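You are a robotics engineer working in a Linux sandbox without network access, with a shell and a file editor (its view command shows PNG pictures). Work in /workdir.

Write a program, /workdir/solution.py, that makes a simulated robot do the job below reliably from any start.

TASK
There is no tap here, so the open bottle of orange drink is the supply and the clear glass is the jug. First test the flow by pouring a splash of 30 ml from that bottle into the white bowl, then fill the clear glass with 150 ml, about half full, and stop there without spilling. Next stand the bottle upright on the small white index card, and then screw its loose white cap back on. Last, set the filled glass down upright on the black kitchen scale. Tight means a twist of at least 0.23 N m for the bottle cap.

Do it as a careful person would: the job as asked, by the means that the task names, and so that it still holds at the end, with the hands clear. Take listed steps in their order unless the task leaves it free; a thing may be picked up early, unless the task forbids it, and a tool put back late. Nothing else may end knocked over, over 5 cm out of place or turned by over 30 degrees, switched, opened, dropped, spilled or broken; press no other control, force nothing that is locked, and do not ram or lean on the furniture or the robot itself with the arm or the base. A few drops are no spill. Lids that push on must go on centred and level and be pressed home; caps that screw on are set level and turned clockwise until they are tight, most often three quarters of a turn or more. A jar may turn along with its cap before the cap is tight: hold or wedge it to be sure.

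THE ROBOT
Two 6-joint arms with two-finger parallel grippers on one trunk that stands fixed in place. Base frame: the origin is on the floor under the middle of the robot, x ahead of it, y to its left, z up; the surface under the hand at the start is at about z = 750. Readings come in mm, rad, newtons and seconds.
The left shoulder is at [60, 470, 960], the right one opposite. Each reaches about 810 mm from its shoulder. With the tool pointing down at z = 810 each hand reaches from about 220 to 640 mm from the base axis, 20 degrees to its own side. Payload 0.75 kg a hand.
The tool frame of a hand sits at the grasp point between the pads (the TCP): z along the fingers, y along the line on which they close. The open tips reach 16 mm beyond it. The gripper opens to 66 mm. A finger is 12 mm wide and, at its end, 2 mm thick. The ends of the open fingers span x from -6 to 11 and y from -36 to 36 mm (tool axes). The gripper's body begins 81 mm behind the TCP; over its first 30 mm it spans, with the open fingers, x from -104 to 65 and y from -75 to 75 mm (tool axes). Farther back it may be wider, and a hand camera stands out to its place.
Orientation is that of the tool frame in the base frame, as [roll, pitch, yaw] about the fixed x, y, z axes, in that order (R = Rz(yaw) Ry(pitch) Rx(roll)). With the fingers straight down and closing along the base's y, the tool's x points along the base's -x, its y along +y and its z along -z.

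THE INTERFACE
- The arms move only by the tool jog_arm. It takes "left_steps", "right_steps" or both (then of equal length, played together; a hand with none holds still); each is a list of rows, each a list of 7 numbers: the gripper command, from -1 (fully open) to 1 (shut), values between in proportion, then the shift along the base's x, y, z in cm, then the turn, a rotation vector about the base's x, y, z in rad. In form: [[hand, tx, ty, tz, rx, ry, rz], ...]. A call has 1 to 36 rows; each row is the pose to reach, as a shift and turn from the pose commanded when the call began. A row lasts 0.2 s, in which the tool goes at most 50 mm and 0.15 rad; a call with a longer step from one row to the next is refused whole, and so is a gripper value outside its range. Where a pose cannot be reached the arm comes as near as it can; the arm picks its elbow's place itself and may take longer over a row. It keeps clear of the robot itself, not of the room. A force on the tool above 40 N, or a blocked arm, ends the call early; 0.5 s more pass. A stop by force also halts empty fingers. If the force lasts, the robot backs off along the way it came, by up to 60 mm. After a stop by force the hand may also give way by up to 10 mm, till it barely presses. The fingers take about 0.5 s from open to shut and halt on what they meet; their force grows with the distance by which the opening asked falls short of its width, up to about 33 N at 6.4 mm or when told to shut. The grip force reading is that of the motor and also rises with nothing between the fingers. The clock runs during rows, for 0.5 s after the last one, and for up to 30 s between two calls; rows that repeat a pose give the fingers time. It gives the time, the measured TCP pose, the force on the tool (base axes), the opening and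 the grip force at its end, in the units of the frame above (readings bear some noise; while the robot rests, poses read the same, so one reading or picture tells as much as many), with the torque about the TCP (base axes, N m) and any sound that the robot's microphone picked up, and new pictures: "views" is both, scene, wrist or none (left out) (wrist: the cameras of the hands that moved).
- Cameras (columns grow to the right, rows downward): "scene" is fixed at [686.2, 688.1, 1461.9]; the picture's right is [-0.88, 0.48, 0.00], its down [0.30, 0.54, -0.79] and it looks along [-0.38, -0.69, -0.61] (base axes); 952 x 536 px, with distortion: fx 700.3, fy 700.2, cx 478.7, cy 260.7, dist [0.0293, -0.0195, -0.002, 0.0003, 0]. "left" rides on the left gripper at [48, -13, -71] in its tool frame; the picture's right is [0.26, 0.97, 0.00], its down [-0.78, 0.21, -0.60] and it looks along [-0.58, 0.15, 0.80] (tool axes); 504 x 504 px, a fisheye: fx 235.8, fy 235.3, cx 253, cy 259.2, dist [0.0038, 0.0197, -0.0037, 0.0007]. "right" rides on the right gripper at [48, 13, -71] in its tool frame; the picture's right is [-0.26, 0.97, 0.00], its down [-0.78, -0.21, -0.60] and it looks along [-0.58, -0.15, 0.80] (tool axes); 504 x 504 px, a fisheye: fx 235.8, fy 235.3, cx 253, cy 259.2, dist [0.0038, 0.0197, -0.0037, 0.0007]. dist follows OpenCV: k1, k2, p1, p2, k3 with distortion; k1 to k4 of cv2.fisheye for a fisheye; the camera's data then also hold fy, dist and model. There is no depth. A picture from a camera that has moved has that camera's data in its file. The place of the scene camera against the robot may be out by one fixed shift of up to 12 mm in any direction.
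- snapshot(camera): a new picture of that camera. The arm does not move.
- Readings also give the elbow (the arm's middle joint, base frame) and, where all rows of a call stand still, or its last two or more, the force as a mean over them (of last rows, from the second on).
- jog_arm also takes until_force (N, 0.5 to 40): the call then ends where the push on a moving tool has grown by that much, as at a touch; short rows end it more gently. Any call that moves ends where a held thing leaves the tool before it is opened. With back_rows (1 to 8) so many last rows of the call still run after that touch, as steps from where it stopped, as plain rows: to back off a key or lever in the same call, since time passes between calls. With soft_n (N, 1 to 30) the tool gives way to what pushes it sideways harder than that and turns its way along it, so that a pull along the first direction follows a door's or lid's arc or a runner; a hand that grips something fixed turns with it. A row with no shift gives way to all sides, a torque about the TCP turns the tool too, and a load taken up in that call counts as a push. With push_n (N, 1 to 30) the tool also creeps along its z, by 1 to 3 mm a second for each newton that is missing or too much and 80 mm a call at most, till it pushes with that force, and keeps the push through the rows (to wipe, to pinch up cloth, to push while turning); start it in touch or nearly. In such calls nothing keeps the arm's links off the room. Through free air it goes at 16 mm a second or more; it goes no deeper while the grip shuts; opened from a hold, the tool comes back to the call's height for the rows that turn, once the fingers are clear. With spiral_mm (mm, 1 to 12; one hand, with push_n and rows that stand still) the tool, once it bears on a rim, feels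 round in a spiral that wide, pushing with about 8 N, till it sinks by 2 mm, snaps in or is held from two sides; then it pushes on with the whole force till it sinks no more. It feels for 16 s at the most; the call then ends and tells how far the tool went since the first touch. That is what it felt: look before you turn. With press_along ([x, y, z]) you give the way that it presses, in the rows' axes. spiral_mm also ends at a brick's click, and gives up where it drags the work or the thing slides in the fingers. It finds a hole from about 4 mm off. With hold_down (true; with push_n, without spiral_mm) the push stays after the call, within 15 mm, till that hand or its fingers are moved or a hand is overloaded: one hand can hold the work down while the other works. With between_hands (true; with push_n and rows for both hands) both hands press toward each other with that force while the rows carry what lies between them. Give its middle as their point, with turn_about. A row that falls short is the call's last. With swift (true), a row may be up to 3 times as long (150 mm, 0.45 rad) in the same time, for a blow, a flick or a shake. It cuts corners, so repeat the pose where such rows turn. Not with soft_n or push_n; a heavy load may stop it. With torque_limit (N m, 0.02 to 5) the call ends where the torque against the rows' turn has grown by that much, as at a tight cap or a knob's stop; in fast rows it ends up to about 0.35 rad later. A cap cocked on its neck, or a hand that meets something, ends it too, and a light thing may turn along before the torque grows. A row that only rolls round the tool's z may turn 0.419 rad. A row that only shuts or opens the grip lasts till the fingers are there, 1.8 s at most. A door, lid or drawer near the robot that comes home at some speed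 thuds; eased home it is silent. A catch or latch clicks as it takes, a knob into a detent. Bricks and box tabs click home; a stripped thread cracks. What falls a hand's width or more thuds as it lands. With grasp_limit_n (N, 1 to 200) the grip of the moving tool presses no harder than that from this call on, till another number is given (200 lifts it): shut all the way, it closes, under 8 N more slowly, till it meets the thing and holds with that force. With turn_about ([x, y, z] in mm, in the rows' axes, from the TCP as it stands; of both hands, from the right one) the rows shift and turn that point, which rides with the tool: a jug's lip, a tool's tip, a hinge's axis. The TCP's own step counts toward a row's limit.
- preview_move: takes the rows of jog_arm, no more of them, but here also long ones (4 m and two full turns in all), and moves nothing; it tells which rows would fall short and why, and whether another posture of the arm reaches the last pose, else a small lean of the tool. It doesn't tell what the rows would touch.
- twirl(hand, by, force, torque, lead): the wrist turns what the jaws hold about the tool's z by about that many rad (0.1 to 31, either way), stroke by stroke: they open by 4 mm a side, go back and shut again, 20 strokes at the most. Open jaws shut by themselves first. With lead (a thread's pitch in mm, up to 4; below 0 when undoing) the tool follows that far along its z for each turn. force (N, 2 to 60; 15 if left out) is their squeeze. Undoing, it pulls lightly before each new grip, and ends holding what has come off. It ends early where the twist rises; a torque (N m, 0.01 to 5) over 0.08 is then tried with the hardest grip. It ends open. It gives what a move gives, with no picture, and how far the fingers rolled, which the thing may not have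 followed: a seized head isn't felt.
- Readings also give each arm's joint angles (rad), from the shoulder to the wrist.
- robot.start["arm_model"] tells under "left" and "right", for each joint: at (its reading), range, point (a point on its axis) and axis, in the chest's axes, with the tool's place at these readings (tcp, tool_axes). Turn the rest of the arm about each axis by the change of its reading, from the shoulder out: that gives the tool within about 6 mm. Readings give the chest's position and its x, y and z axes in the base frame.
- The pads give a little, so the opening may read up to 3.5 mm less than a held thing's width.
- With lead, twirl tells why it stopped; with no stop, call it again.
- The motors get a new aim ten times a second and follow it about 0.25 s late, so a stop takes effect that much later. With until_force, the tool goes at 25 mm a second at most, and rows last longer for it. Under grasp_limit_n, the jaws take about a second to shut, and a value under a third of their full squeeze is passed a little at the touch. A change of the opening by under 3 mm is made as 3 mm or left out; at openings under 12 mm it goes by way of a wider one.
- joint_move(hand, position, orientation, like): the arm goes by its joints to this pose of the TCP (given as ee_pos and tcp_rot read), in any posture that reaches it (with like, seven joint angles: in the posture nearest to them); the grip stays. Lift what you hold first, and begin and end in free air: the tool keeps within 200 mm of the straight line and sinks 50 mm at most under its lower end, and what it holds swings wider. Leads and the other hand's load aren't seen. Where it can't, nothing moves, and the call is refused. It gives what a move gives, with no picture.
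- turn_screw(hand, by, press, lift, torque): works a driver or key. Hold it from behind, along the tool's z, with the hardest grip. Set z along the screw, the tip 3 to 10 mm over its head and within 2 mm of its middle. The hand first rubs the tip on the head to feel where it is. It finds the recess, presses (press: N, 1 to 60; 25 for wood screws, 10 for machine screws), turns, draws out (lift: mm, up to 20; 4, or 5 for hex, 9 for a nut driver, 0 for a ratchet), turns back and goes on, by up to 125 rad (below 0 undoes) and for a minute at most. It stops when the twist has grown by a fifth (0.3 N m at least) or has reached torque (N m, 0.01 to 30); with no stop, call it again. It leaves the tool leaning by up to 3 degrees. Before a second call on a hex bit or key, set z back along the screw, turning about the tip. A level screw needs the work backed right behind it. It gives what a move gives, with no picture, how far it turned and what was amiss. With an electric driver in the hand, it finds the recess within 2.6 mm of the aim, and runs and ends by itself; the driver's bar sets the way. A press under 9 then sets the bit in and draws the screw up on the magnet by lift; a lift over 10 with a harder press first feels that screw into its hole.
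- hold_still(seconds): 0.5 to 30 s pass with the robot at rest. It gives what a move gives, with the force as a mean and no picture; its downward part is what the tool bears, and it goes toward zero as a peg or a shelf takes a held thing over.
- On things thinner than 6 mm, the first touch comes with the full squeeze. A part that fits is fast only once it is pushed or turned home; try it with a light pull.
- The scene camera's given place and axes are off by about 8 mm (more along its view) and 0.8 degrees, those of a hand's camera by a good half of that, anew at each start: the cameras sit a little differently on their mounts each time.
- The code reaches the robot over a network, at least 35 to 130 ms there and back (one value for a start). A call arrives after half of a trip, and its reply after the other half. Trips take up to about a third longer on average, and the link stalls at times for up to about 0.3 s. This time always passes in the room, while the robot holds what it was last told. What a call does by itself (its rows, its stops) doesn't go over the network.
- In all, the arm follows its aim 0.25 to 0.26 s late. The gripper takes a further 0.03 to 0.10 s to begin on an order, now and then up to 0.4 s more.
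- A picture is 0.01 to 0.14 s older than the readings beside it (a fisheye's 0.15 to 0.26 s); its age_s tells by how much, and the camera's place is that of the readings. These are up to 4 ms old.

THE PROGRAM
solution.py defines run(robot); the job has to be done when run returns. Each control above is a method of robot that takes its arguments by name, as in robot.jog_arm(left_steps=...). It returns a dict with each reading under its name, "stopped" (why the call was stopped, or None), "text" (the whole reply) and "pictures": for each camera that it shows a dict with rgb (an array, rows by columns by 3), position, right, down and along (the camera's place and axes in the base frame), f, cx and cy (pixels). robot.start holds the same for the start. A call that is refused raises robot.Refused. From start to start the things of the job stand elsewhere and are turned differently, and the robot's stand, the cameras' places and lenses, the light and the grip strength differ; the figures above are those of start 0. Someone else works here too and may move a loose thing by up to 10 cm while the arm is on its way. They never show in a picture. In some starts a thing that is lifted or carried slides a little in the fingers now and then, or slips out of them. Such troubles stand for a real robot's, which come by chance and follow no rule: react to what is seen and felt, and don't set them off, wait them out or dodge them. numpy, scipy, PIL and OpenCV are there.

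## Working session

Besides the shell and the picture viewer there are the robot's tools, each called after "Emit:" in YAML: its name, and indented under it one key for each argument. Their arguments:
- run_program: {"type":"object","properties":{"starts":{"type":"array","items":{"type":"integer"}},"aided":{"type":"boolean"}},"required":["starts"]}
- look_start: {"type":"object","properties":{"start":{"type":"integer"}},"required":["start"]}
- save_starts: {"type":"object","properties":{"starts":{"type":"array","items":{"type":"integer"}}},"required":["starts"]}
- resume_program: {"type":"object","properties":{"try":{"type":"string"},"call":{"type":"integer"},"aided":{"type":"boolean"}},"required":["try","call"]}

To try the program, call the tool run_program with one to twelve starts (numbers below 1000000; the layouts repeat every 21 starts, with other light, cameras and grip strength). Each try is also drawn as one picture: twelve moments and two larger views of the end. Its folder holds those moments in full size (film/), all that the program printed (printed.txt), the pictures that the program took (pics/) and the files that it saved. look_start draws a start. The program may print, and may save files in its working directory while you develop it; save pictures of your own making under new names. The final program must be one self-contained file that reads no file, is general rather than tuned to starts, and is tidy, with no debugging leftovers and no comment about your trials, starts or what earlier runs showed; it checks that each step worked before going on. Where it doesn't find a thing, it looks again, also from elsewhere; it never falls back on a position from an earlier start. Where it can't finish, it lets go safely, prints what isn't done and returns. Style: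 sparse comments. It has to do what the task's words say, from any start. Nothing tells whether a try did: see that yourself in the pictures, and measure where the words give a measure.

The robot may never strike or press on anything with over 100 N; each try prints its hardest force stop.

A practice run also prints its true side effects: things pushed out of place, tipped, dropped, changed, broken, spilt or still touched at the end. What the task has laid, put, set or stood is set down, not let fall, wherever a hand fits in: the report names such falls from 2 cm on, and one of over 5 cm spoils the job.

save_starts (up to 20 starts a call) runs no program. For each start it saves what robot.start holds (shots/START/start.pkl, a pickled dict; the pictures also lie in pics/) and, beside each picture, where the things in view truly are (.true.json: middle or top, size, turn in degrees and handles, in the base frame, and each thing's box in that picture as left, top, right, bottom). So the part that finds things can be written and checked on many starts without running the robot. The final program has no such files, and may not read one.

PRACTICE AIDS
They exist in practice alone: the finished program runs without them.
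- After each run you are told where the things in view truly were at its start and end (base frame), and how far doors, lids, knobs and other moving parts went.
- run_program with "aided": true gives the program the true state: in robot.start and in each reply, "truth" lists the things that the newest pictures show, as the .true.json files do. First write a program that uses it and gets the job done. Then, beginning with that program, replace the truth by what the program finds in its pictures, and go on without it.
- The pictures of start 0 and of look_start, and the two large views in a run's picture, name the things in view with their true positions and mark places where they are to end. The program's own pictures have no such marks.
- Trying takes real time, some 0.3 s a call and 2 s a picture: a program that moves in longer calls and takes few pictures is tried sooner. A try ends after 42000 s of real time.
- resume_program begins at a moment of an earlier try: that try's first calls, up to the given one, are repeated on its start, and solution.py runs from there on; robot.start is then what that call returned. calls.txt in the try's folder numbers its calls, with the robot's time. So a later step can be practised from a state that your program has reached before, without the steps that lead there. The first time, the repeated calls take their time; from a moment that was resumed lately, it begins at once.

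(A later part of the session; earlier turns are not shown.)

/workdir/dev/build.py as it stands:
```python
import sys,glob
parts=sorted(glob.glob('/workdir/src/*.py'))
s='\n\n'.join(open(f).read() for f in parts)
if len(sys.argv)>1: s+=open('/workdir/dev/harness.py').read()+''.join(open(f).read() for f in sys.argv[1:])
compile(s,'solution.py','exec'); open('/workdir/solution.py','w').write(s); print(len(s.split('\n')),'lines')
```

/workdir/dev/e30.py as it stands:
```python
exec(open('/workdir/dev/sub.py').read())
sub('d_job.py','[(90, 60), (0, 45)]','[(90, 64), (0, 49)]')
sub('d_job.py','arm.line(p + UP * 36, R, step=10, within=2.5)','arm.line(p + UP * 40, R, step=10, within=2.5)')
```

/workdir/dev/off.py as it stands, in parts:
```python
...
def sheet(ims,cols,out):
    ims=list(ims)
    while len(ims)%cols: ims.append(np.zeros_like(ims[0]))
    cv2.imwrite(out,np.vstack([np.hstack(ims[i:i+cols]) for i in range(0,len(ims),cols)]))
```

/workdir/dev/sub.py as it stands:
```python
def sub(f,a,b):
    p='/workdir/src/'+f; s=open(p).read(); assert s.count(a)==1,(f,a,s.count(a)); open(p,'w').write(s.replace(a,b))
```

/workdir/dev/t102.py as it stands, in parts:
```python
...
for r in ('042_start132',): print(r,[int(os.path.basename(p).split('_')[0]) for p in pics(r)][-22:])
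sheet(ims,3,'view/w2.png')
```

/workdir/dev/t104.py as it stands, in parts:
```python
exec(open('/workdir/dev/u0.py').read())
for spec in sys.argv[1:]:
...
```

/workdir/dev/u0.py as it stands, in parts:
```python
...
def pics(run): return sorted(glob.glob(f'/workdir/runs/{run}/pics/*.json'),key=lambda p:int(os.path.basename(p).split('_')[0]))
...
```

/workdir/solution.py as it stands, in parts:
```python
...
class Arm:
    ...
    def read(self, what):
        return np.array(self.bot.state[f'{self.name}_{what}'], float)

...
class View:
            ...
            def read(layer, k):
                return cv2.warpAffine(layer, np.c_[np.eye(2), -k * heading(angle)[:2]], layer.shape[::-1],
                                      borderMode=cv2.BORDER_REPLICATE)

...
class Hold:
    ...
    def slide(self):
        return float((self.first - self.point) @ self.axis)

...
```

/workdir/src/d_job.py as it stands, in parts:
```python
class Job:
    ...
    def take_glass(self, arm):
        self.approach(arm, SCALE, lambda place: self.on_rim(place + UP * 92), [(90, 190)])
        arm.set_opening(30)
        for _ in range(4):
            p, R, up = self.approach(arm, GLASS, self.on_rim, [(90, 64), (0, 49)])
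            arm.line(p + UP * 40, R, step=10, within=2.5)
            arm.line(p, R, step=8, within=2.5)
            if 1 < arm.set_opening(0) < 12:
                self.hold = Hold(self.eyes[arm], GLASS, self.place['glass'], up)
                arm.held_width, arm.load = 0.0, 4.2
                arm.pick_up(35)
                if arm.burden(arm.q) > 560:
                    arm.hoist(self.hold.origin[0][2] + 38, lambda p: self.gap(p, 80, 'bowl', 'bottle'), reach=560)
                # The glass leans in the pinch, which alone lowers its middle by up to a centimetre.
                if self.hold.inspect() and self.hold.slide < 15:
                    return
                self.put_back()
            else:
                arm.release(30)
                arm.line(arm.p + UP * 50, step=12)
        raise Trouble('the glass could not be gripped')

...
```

```bash
cd /workdir; cat > dev/e31.py <<'EOF'
exec(open('/workdir/dev/sub.py').read())
sub('d_job.py','which alone lowers its middle by up to a centimetre.','which can look like a centimetre of slide.')
EOF
python3 dev/e31.py; python3 dev/build.py; cp solution.py old/sol48.py; head -n 12 dev/fake2.py | cut -c1-200; mkdir -p tmp; cd tmp; time timeout 200 python3 ../dev/fake2.py 17 18 19 20 0 1 2 3 2>&1 | cut -c1-200 | tail -30
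```

```text
1692 lines
# perfect stand-in (kinematics + fake vision) for offline checks; run from tmp/
exec(open('/workdir/tmp/fk.py').read())
import json,glob,sys
def things(n):
    out={}
    for m in (n,(n+21)%42):
      for f in glob.glob(f'/workdir/shots/{m}/pics/*.true.json'):
        for t in json.load(open(f))['things']:
            if t['centre'][0]<720: out.setdefault(t['name'],t)
    return out
HALF=dict(bottle=85,cap=7.5,card=1,bowl=34,glass=46,scale=9)
class Fake:
EXC Trouble('the cap did not get tight') ['screw_on', 'g', 'tighten_cap']
18 596 turn 5.15 pour:5gl
  !! pour right range [ 1.08  0.49  0.76 -0.    1.91  1.07] 0.0 582 ['pour', 'park', 'travel', 'draw_in', 'stretch', 'swing', 'take_over', 'joint_move']
The bowl holds about 26 ml.
The glass holds about 154 ml.
EXC Trouble('the cap did not get tight') ['screw_on', 'g', 'tighten_cap']
19 602 turn 5.15 pour:5gl
The bowl holds about 26 ml.
The glass holds about 147 ml.
EXC Trouble('the cap did not get tight') ['screw_on', 'g', 'tighten_cap']
20 713 turn 5.15 pour:7gl
The bowl holds about 27 ml.
The glass holds about 155 ml.
EXC Trouble('the cap did not get tight') ['screw_on', 'g', 'tighten_cap']
0 707 turn 5.17 pour:5gl
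The bowl holds about 29 ml.
The glass holds about 150 ml.
EXC Trouble('the cap did not get tight') ['screw_on', 'g', 'tighten_cap']
1 709 turn 5.16 pour:10gl
  !! pour stand 224 129 ['pour', 'pour_all', 'pour_into', '_dropping', 'search', 'sweep', '_j']
The bowl holds about 26 ml.
The glass holds about 149 ml.
  !! hands_off right range [ 0.51  0.56  0.89  0.2   1.58 -1.07] 0.08 570 ['cap_bottle', 'screw_on', 'tighten_cap', 'hands_off', 'line', '_j']
  !! tighten_cap right range [ 0.51  0.56  0.88  0.2   1.58 -1.06] 0.08 571 ['cap_bottle', 'screw_on', 'tighten_cap', 'travel', 'swing', '_j']
EXC Trouble('the cap did not get tight') ['screw_on', 'g', 'tighten_cap']
2 655 turn 5.16 pour:10gl
The bowl holds about 26 ml.
The glass holds about 154 ml.
EXC Trouble('the cap did not get tight') ['screw_on', 'g', 'tighten_cap']
3 623 turn 5.15 pour:5gl
real	0m12.915s
user	0m13.045s
sys	0m0.062s
```

Emit:
run_program:
  starts: [143,144,145,146,147,148,149,150]

```text
start 143: the program ran to its end; ended at 558 s after 436 calls; force stops 0; side effects: none; picture: runs/049_start143/film.png
truly, at the start (base frame, mm): sports drink bottle middle [537.0, 33.0, 852.0], turned -8.0 degrees; cereal bowl middle [410.0, 394.0, 784.0], turned 110.0 degrees; tumbler middle [548.0, 156.0, 796.0], turned -96.0 degrees; index card middle [525.0, -142.0, 751.0], turned -145.0 degrees; kitchen scale middle [356.0, 126.0, 759.0], turned -76.0 degrees; kitchen scale tare button middle [286.0, 52.0, 769.0], slid to -0.0 (shut 0.0, open 2.0); black plunger middle [624.0, -572.0, 756.0], slid to -0.0 (shut 0.0, open 4.0); cord lock middle [635.0, -569.0, 756.0], turned -75.0 degrees
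truly, at the end (base frame, mm): sports drink bottle middle [517.0, -148.0, 854.0], turned -7.0 degrees; cereal bowl middle [410.0, 394.0, 784.0], turned 110.0 degrees; tumbler middle [358.0, 134.0, 814.0], turned -101.0 degrees; index card middle [525.0, -142.0, 751.0], turned -145.0 degrees; kitchen scale middle [356.0, 126.0, 759.0], turned -76.0 degrees; bottle cap middle [517.0, -148.0, 952.0], turned -55.0 degrees; shaker lid middle [677.0, 335.0, 831.0], turned -52.0 degrees; pepper dial middle [676.0, 336.0, 830.0], turned to 90.0 degrees (shut 0.0, open 90.0); paracord offcut middle [571.0, -356.0, 752.0]; shaker lid middle [706.0, 298.0, 831.0], turned -70.0 degrees; salt dial middle [707.0, 298.0, 830.0], turned to 0.0 degrees (shut 0.0, open 90.0); pepper shaker middle [677.0, 335.0, 791.0], turned -52.0 degrees; black plunger middle [624.0, -572.0, 756.0], slid to -0.0 (shut 0.0, open 4.0); cord lock middle [635.0, -569.0, 756.0], turned -75.0 degrees; paracord offcut middle [566.0, 626.0, 752.0]; salt shaker middle [706.0, 298.0, 791.0], turned -70.0 degrees
truly, parts that move: kitchen scale tare button slides from 0 (shut) to 2 (open) mm: -0 at the start, -0 to -0 on the way, -0 at the end; black plunger slides from 0 (shut) to 4 (open) mm: -0 at the start, -0 to -0 on the way, -0 at the end; pepper dial turns from 0 (shut) to 90 (open) degrees: 90 at the start, 90 to 90 on the way, 90 at the end; salt dial turns from 0 (shut) to 90 (open) degrees: 0 at the start, 0 to 0 on the way, 0 at the end; left sunglasses arm turns from 0 (shut) to 82 (open) degrees: -0 at the start, -0 to -0 on the way, -0 at the end; right sunglasses arm turns from 0 (shut) to 90 (open) degrees: 0 at the start, 0 to 0 on the way, 0 at the end; gas lever slides from 0 (shut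) to 3 (open) mm: -0 at the start, -0 to -0 on the way, -0 at the end; spark wheel turns from 0 (shut) to 360 (open) degrees: 0 at the start, 0 to 0 on the way, 0 at the end
The bowl holds about 26 ml.
The glass holds about 154 ml.
Done.

start 144: the program ran to its end; ended at 621 s after 464 calls; force stops 0; side effects: none; picture: runs/049_start144/film.png
truly, at the start (base frame, mm): sports drink bottle middle [508.0, 5.0, 852.0], turned 96.0 degrees; cereal bowl middle [388.0, 385.0, 784.0], turned 88.0 degrees; tumbler middle [503.0, 121.0, 796.0], turned -103.0 degrees; index card middle [480.0, -150.0, 751.0], turned -90.0 degrees; kitchen scale middle [335.0, 65.0, 759.0], turned -8.0 degrees; kitchen scale tare button middle [378.0, -28.0, 769.0], slid to -0.0 (shut 0.0, open 2.0); bottle cap middle [380.0, -90.0, 757.0], turned -90.0 degrees; shaker lid middle [627.0, 285.0, 831.0], turned -52.0 degrees; pepper dial middle [626.0, 286.0, 830.0], turned to 90.0 degrees (shut 0.0, open 90.0)
truly, at the end (base frame, mm): sports drink bottle middle [479.0, -149.0, 854.0], turned 84.0 degrees; cereal bowl middle [388.0, 385.0, 784.0], turned 88.0 degrees; tumbler middle [340.0, 120.0, 814.0], turned -106.0 degrees; index card middle [480.0, -149.0, 751.0], turned -88.0 degrees; kitchen scale middle [344.0, 130.0, 759.0], turned -8.0 degrees; bottle cap middle [479.0, -149.0, 952.0], turned -55.0 degrees; shaker lid middle [627.0, 285.0, 831.0], turned -52.0 degrees; pepper dial middle [626.0, 286.0, 830.0], turned to 90.0 degrees (shut 0.0, open 90.0); paracord offcut middle [521.0, -406.0, 752.0]; paracord offcut middle [516.0, 576.0, 752.0]; shaker lid middle [656.0, 248.0, 831.0], turned -70.0 degrees; salt dial middle [657.0,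 248.0, 830.0], turned to 0.0 degrees (shut 0.0, open 90.0); pepper shaker middle [627.0, 285.0, 791.0], turned -52.0 degrees; cord lock middle [585.0, -619.0, 756.0], turned -75.0 degrees; paracord middle [603.0, -265.0, 753.0]; salt shaker middle [656.0, 248.0, 791.0], turned -70.0 degrees
truly, parts that move: kitchen scale tare button slides from 0 (shut) to 2 (open) mm: -0 at the start, -0 to -0 on the way, -0 at the end; pepper dial turns from 0 (shut) to 90 (open) degrees: 90 at the start, 90 to 90 on the way, 90 at the end; salt dial turns from 0 (shut) to 90 (open) degrees: 0 at the start, 0 to 0 on the way, 0 at the end; left sunglasses arm turns from 0 (shut) to 82 (open) degrees: -0 at the start, -0 to -0 on the way, -0 at the end; right sunglasses arm turns from 0 (shut) to 90 (open) degrees: 0 at the start, 0 to 0 on the way, 0 at the end
The bowl holds about 28 ml.
The glass holds about 147 ml.
Done.

start 145: the program ran to its end; ended at 505 s after 371 calls; force stops 0; side effects: none; picture: runs/049_start145/film.png
truly, at the start (base frame, mm): sports drink bottle middle [491.0, 7.0, 852.0], turned -10.0 degrees; cereal bowl middle [420.0, 397.0, 784.0], turned 93.0 degrees; tumbler middle [499.0, 132.0, 796.0], turned -137.0 degrees; index card middle [480.0, -149.0, 751.0], turned 93.0 degrees; kitchen scale middle [331.0, 129.0, 759.0], turned 0.0 degrees; bottle cap middle [380.0, -40.0, 757.0], turned -90.0 degrees; kitchen scale tare button middle [387.0, 43.0, 769.0], slid to -0.0 (shut 0.0, open 2.0); paracord middle [580.0, 253.0, 753.0]; shaker lid middle [627.0, 335.0, 831.0], turned -52.0 degrees; pepper dial middle [626.0, 336.0, 830.0], turned to 90.0 degrees (shut 0.0, open 90.0); shaker lid middle [656.0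, 298.0, 831.0], turned -70.0 degrees; salt dial middle [657.0, 298.0, 830.0], turned to 0.0 degrees (shut 0.0, open 90.0)
truly, at the end (base frame, mm): sports drink bottle middle [479.0, -148.0, 854.0], turned -12.0 degrees; cereal bowl middle [420.0, 397.0, 784.0], turned 93.0 degrees; tumbler middle [331.0, 122.0, 814.0], turned -143.0 degrees; index card middle [480.0, -148.0, 751.0], turned 94.0 degrees; kitchen scale middle [331.0, 129.0, 759.0], turned 0.0 degrees; bottle cap middle [479.0, -148.0, 952.0], turned -62.0 degrees; paracord offcut middle [521.0, -356.0, 752.0]; pepper shaker middle [627.0, 335.0, 791.0], turned -52.0 degrees; black plunger middle [574.0, -572.0, 756.0], slid to -0.0 (shut 0.0, open 4.0); cord lock middle [585.0, -569.0, 756.0], turned -75.0 degrees; salt shaker middle [656.0, 298.0, 791.0], turned -70.0 degrees; paracord middle [580.0, 253.0, 753.0]; paracord middle [603.0, -215.0, 753.0]; candle lid middle [750.0, -300.0, 791.0], turned -90.0 degrees
truly, parts that move: kitchen scale tare button slides from 0 (shut) to 2 (open) mm: -0 at the start, -0 to -0 on the way, -0 at the end; pepper dial turns from 0 (shut) to 90 (open) degrees: 90 at the start, 90 to 90 on the way, 90 at the end; salt dial turns from 0 (shut) to 90 (open) degrees: 0 at the start, 0 to 0 on the way, 0 at the end; black plunger slides from 0 (shut) to 4 (open) mm: -0 at the start, -0 to -0 on the way, -0 at the end; left sunglasses arm turns from 0 (shut) to 82 (open) degrees: -0 at the start, -0 to -0 on the way, -0 at the end; right sunglasses arm turns from 0 (shut) to 90 (open) degrees: 0 at the start, 0 to 0 on the way, 0 at the end; gas lever slides from 0 (shut) to 3 (open) mm: -0 at the start, -0 to -0 on the way, -0 at the end; spark wheel turns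 from 0 (shut) to 360 (open) degrees: 0 at the start, 0 to 0 on the way, 0 at the end
Gripping anew, as the bottle has slid.
The bowl holds about 31 ml.
The glass holds about 156 ml.
Done.

start 146: the program ran to its end; ended at 584 s after 454 calls; force stops 0; side effects: none; picture: runs/049_start146/film.png
truly, at the start (base frame, mm): sports drink bottle middle [496.0, -29.0, 852.0], turned -4.0 degrees; cereal bowl middle [384.0, 258.0, 784.0], turned -143.0 degrees; tumbler middle [515.0, 80.0, 796.0], turned 1.0 degrees; index card middle [473.0, -246.0, 751.0], turned 152.0 degrees; kitchen scale middle [315.0, 20.0, 759.0], turned -90.0 degrees; kitchen scale tare button middle [229.0, -35.0, 769.0], slid to -0.0 (shut 0.0, open 2.0); bottle cap middle [380.0, -140.0, 757.0], turned -90.0 degrees
truly, at the end (base frame, mm): sports drink bottle middle [457.0, -215.0, 854.0], turned -13.0 degrees; cereal bowl middle [384.0, 258.0, 784.0], turned -143.0 degrees; tumbler middle [303.0, 2.0, 814.0], turned -18.0 degrees; index card middle [457.0, -212.0, 751.0], turned 153.0 degrees; kitchen scale middle [315.0, 20.0, 759.0], turned -90.0 degrees; bottle cap middle [457.0, -215.0, 952.0], turned -4.0 degrees; paracord offcut middle [521.0, -456.0, 752.0]; paracord offcut middle [516.0, 526.0, 752.0]; shaker lid middle [627.0, 235.0, 831.0], turned -52.0 degrees; pepper dial middle [626.0, 236.0, 830.0], turned to 90.0 degrees (shut 0.0, open 90.0); paracord middle [603.0, -315.0, 753.0]; pepper shaker middle [627.0, 235.0, 791.0], turned -52.0 degrees; candle lid middle [750.0, -400.0, 791.0], turned -90.0 degrees; black plunger middle [574.0, -672.0, 756.0], slid to -0.0 (shut 0.0, open 4.0); cord lock middle [585.0, -669.0, 756.0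], turned -75.0 degrees; salt shaker middle [656.0, 198.0, 791.0], turned -70.0 degrees
truly, parts that move: kitchen scale tare button slides from 0 (shut) to 2 (open) mm: -0 at the start, -0 to -0 on the way, -0 at the end; black plunger slides from 0 (shut) to 4 (open) mm: -0 at the start, -0 to -0 on the way, -0 at the end; pepper dial turns from 0 (shut) to 90 (open) degrees: 90 at the start, 90 to 90 on the way, 90 at the end; salt dial turns from 0 (shut) to 90 (open) degrees: 0 at the start, 0 to 0 on the way, 0 at the end; left sunglasses arm turns from 0 (shut) to 82 (open) degrees: -0 at the start, -0 to -0 on the way, -0 at the end; right sunglasses arm turns from 0 (shut) to 90 (open) degrees: 0 at the start, 0 to 0 on the way, 0 at the end; gas lever slides from 0 (shut) to 3 (open) mm: -0 at the start, -0 to -0 on the way, -0 at the end; spark wheel turns from 0 (shut) to 360 (open) degrees: 0 at the start, 0 to 0 on the way, 0 at the end
The bowl holds about 29 ml.
Gripping anew, as the bottle has slid.
The glass holds about 157 ml.
Done.

start 147: the program ran to its end; ended at 664 s after 559 calls; force stops 0; side effects: none; picture: runs/049_start147/film.png
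truly, at the start (base frame, mm): sports drink bottle middle [488.0, 10.0, 852.0], turned -11.0 degrees; cereal bowl middle [384.0, 306.0, 784.0], turned 13.0 degrees; tumbler middle [500.0, 110.0, 796.0], turned 180.0 degrees; index card middle [471.0, -206.0, 751.0], turned 90.0 degrees; kitchen scale middle [314.0, 36.0, 759.0], turned 92.0 degrees; kitchen scale tare button middle [398.0, 94.0, 769.0], slid to -0.0 (shut 0.0, open 2.0); bottle cap middle [380.0, -90.0, 757.0], turned -90.0 degrees; paracord middle [580.0, 203.0, 753.0]; shaker lid middle [626.0, 286.0, 831.0], turned -52.0 degrees; pepper dial middle [626.0, 286.0, 830.0], turned to 90.0 degrees (shut 0.0, open 90.0); shaker lid middle [656.0, 248.0, 831.0], turned -70.0 degrees; salt dial middle [657.0, 248.0, 830.0], turned to 0.0 degrees (shut 0.0, open 90.0); pepper shaker middle [626.0, 286.0, 791.0], turned -52.0 degrees; salt shaker middle [656.0, 248.0, 791.0], turned -70.0 degrees
truly, at the end (base frame, mm): sports drink bottle middle [466.0, -210.0, 854.0], turned -15.0 degrees; cereal bowl middle [384.0, 306.0, 784.0], turned 12.0 degrees; tumbler middle [311.0, 29.0, 814.0], turned 171.0 degrees; index card middle [471.0, -206.0, 751.0], turned 89.0 degrees; kitchen scale middle [314.0, 36.0, 759.0], turned 92.0 degrees; bottle cap middle [466.0, -210.0, 952.0], turned -36.0 degrees; paracord offcut middle [521.0, -406.0, 752.0]; shaker lid middle [626.0, 286.0, 831.0], turned -52.0 degrees; paracord offcut middle [516.0, 576.0, 752.0]; shaker lid middle [656.0, 248.0, 831.0], turned -70.0 degrees; salt dial middle [657.0, 248.0, 830.0], turned to 0.0 degrees (shut 0.0, open 90.0); pepper shaker middle [626.0, 286.0, 791.0], turned -52.0 degrees; cord lock middle [585.0, -619.0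, 756.0], turned -75.0 degrees; paracord middle [603.0, -265.0, 753.0]; salt shaker middle [656.0, 248.0, 791.0], turned -70.0 degrees; candle lid middle [750.0, -350.0, 791.0], turned -90.0 degrees
truly, parts that move: kitchen scale tare button slides from 0 (shut) to 2 (open) mm: -0 at the start, -0 to -0 on the way, -0 at the end; pepper dial turns from 0 (shut) to 90 (open) degrees: 90 at the start, 90 to 90 on the way, 90 at the end; salt dial turns from 0 (shut) to 90 (open) degrees: 0 at the start, 0 to 0 on the way, 0 at the end; left sunglasses arm turns from 0 (shut) to 82 (open) degrees: -0 at the start, -0 to -0 on the way, -0 at the end; right sunglasses arm turns from 0 (shut) to 90 (open) degrees: 0 at the start, 0 to 0 on the way, 0 at the end; spark wheel turns from 0 (shut) to 360 (open) degrees: 0 at the start, 0 to 0 on the way, 0 at the end
Gripping anew, as the bottle has slid.
Gripping anew, as the bottle has slid.
The bowl holds about 26 ml.
Gripping anew, as the bottle has slid.
The glass holds about 150 ml.
Done.

start 148: the program ran to its end; ended at 561 s after 400 calls; force stops 1, the hardest at 40 N; side effects: none; picture: runs/049_start148/film.png
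truly, at the start (base frame, mm): sports drink bottle middle [504.0, -92.0, 852.0], turned 81.0 degrees; cereal bowl middle [391.0, 302.0, 784.0], turned -125.0 degrees; tumbler middle [512.0, 10.0, 796.0], turned -7.0 degrees; index card middle [480.0, -200.0, 751.0], turned -90.0 degrees; kitchen scale middle [332.0, 57.0, 759.0], turned -7.0 degrees; bottle cap middle [380.0, -140.0, 757.0], turned -90.0 degrees; kitchen scale tare button middle [377.0, -35.0, 769.0], slid to -0.0 (shut 0.0, open 2.0); paracord middle [603.0, -315.0, 753.0]; paracord offcut middle [521.0, -456.0, 752.0]; beaded sleeve middle [675.0, -251.0, 758.0], turned 130.0 degrees; lighter middle [679.0, -247.0, 758.0], turned 130.0 degrees
truly, at the end (base frame, mm): sports drink bottle middle [488.0, -203.0, 854.0], turned 78.0 degrees; cereal bowl middle [391.0, 302.0, 784.0], turned -125.0 degrees; tumbler middle [332.0, 49.0, 814.0], turned -14.0 degrees; index card middle [480.0, -200.0, 751.0], turned -90.0 degrees; kitchen scale middle [332.0, 57.0, 759.0], turned -7.0 degrees; bottle cap middle [488.0, -203.0, 952.0], turned -37.0 degrees; paracord offcut middle [521.0, -456.0, 752.0]; paracord offcut middle [516.0, 526.0, 752.0]; shaker lid middle [627.0, 235.0, 831.0], turned -52.0 degrees; pepper dial middle [626.0, 236.0, 830.0], turned to 90.0 degrees (shut 0.0, open 90.0); paracord middle [603.0, -315.0, 753.0]; pepper shaker middle [627.0, 235.0, 791.0], turned -52.0 degrees; shaker lid middle [656.0, 198.0, 831.0], turned -70.0 degrees; salt dial middle [657.0, 198.0, 830.0], turned to 0.0 degrees (shut 0.0, open 90.0); candle lid middle [750.0, -400.0, 791.0], turned -90.0 degrees; cord lock middle [585.0, -669.0, 756.0], turned -75.0 degrees
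truly, parts that move: kitchen scale tare button slides from 0 (shut) to 2 (open) mm: -0 at the start, -0 to -0 on the way, -0 at the end; pepper dial turns from 0 (shut) to 90 (open) degrees: 90 at the start, 90 to 90 on the way, 90 at the end; salt dial turns from 0 (shut) to 90 (open) degrees: 0 at the start, 0 to 0 on the way, 0 at the end; left sunglasses arm turns from 0 (shut) to 82 (open) degrees: -0 at the start, -0 to -0 on the way, -0 at the end; right sunglasses arm turns from 0 (shut) to 90 (open) degrees: 0 at the start, 0 to 0 on the way, 0 at the end; spark wheel turns from 0 (shut) to 360 (open) degrees: 0 at the start, 0 to 0 on the way, 0 at the end; green plunger slides from 0 (shut) to 4 (open) mm: -0 at the start, -0 to -0 on the way, -0 at the end
The bowl holds about 28 ml.
The glass holds about 144 ml.
Done.

start 149: the program ran to its end; ended at 490 s after 362 calls; force stops 0; side effects: none; picture: runs/049_start149/film.png
truly, at the start (base frame, mm): sports drink bottle middle [493.0, -27.0, 852.0], turned 30.0 degrees; cereal bowl middle [347.0, 347.0, 784.0], turned -168.0 degrees; tumbler middle [488.0, 177.0, 796.0], turned -16.0 degrees; index card middle [496.0, -176.0, 751.0], turned -75.0 degrees; kitchen scale middle [340.0, 73.0, 759.0], turned 0.0 degrees; bottle cap middle [380.0, -90.0, 757.0], turned -90.0 degrees; kitchen scale tare button middle [395.0, -13.0, 769.0], slid to -0.0 (shut 0.0, open 2.0)
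truly, at the end (base frame, mm): sports drink bottle middle [494.0, -173.0, 854.0], turned 19.0 degrees; cereal bowl middle [347.0, 347.0, 784.0], turned -168.0 degrees; tumbler middle [338.0, 70.0, 814.0], turned -30.0 degrees; index card middle [496.0, -176.0, 751.0], turned -75.0 degrees; kitchen scale middle [340.0, 73.0, 759.0], turned 0.0 degrees; bottle cap middle [494.0, -173.0, 952.0], turned -39.0 degrees; shaker lid middle [627.0, 285.0, 831.0], turned -52.0 degrees; pepper dial middle [626.0, 286.0, 830.0], turned to 90.0 degrees (shut 0.0, open 90.0); paracord offcut middle [521.0, -406.0, 752.0]; paracord offcut middle [516.0, 576.0, 752.0]; shaker lid middle [656.0, 248.0, 831.0], turned -70.0 degrees; salt dial middle [657.0, 248.0, 830.0], turned to 0.0 degrees (shut 0.0, open 90.0); pepper shaker middle [627.0, 285.0, 791.0], turned -52.0 degrees; cord lock middle [585.0, -619.0, 756.0], turned -75.0 degrees; paracord middle [603.0, -265.0, 753.0]; salt shaker middle [656.0, 248.0, 791.0], turned -70.0 degrees
truly, parts that move: kitchen scale tare button slides from 0 (shut) to 2 (open) mm: -0 at the start, -0 to -0 on the way, -0 at the end; black plunger slides from 0 (shut) to 4 (open) mm: -0 at the start, -0 to -0 on the way, -0 at the end; pepper dial turns from 0 (shut) to 90 (open) degrees: 90 at the start, 90 to 90 on the way, 90 at the end; salt dial turns from 0 (shut) to 90 (open) degrees: 0 at the start, 0 to 0 on the way, 0 at the end; left sunglasses arm turns from 0 (shut) to 82 (open) degrees: -0 at the start, -0 to -0 on the way, -0 at the end; right sunglasses arm turns from 0 (shut) to 90 (open) degrees: 0 at the start, 0 to 0 on the way, 0 at the end
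The bowl holds about 26 ml.
The glass holds about 147 ml.
Done.

start 150: the program ran to its end; ended at 640 s after 511 calls; force stops 0; side effects: none; picture: runs/049_start150/film.png
truly, at the start (base frame, mm): sports drink bottle middle [539.0, 12.0, 852.0], turned -9.0 degrees; cereal bowl middle [369.0, 358.0, 784.0], turned 36.0 degrees; tumbler middle [536.0, 209.0, 796.0], turned -169.0 degrees; index card middle [527.0, -141.0, 751.0], turned 92.0 degrees; kitchen scale middle [365.0, 120.0, 759.0], turned -90.0 degrees; kitchen scale tare button middle [279.0, 65.0, 769.0], slid to -0.0 (shut 0.0, open 2.0); bottle cap middle [430.0, -40.0, 757.0], turned -90.0 degrees; shaker lid middle [677.0, 335.0, 831.0], turned -52.0 degrees; pepper dial middle [676.0, 336.0, 830.0], turned to 90.0 degrees (shut 0.0, open 90.0); shaker lid middle [706.0, 298.0, 831.0], turned -70.0 degrees; salt dial middle [707.0, 298.0, 830.0], turned to 0.0 degrees (shut 0.0, open 90.0); paracord middle [630.0, 253.0, 753.0]; pepper shaker middle [677.0, 335.0, 791.0], turned -52.0 degrees; salt shaker middle [706.0, 298.0, 791.0], turned -70.0 degrees
truly, at the end (base frame, mm): sports drink bottle middle [532.0, -139.0, 854.0], turned -7.0 degrees; cereal bowl middle [369.0, 358.0, 784.0], turned 36.0 degrees; tumbler middle [366.0, 104.0, 814.0], turned 175.0 degrees; index card middle [527.0, -141.0, 751.0], turned 92.0 degrees; kitchen scale middle [365.0, 120.0, 759.0], turned -90.0 degrees; bottle cap middle [532.0, -139.0, 952.0], turned -37.0 degrees; shaker lid middle [677.0, 335.0, 831.0], turned -52.0 degrees; pepper dial middle [676.0, 336.0, 830.0], turned to 90.0 degrees (shut 0.0, open 90.0); paracord offcut middle [571.0, -356.0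, 752.0]; shaker lid middle [706.0, 298.0, 831.0], turned -70.0 degrees; salt dial middle [707.0, 298.0, 830.0], turned to 0.0 degrees (shut 0.0, open 90.0); pepper shaker middle [677.0, 335.0, 791.0], turned -52.0 degrees; paracord offcut middle [566.0, 626.0, 752.0]; cord lock middle [635.0, -569.0, 756.0], turned -75.0 degrees; salt shaker middle [706.0, 298.0, 791.0], turned -70.0 degrees; paracord middle [630.0, 253.0, 753.0]
truly, parts that move: kitchen scale tare button slides from 0 (shut) to 2 (open) mm: -0 at the start, -0 to -0 on the way, -0 at the end; pepper dial turns from 0 (shut) to 90 (open) degrees: 90 at the start, 90 to 90 on the way, 90 at the end; salt dial turns from 0 (shut) to 90 (open) degrees: 0 at the start, 0 to 0 on the way, 0 at the end; right sunglasses arm turns from 0 (shut) to 90 (open) degrees: 0 at the start, 0 to 0 on the way, 0 at the end; left sunglasses arm turns from 0 (shut) to 82 (open) degrees: -0 at the start, -0 to -0 on the way, -0 at the end; gas lever slides from 0 (shut) to 3 (open) mm: -0 at the start, -0 to -0 on the way, -0 at the end
Looking for the bottle, as the left hand lost what it held.
The bowl holds about 29 ml.
Gripping anew, as the bottle has slid.
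The glass holds about 147 ml.
Looking for the bottle, as the right hand lost what it held.
Done.
```

```bash
cd /workdir; cmp solution.py old/sol48.py && echo same; ls runs/049_start143/film; cat > dev/t105.py <<'EOF'
exec(open('/workdir/dev/u0.py').read())
runs=['047_start141','047_start142']+[f'049_start{n}' for n in range(143,151)]
a,b=[],[]
for run in runs:
    f=cv2.imread(f'/workdir/runs/{run}/film.png')[620:980,:640].copy(); cv2.putText(f,run[-3:],(5,25),0,.9,(0,255,255),2); a.append(f)
    p=[p for p in pics(run) if 'left' in p][-1]; im=cv2.imread(p[:-4]+'png'); cv2.putText(im,run[-3:],(5,25),0,.9,(0,255,255),2); b.append(im)
sheet(a,3,'view/w2.png'); sheet(b,4,'view/w3.png')
EOF
python3 dev/t105.py
```

```text
same
00_0s.png
01_27s.png
02_52s.png
03_81s.png
04_110s.png
05_138s.png
06_176s.png
07_223s.png
08_279s.png
09_369s.png
10_458s.png
11_558s.png
```

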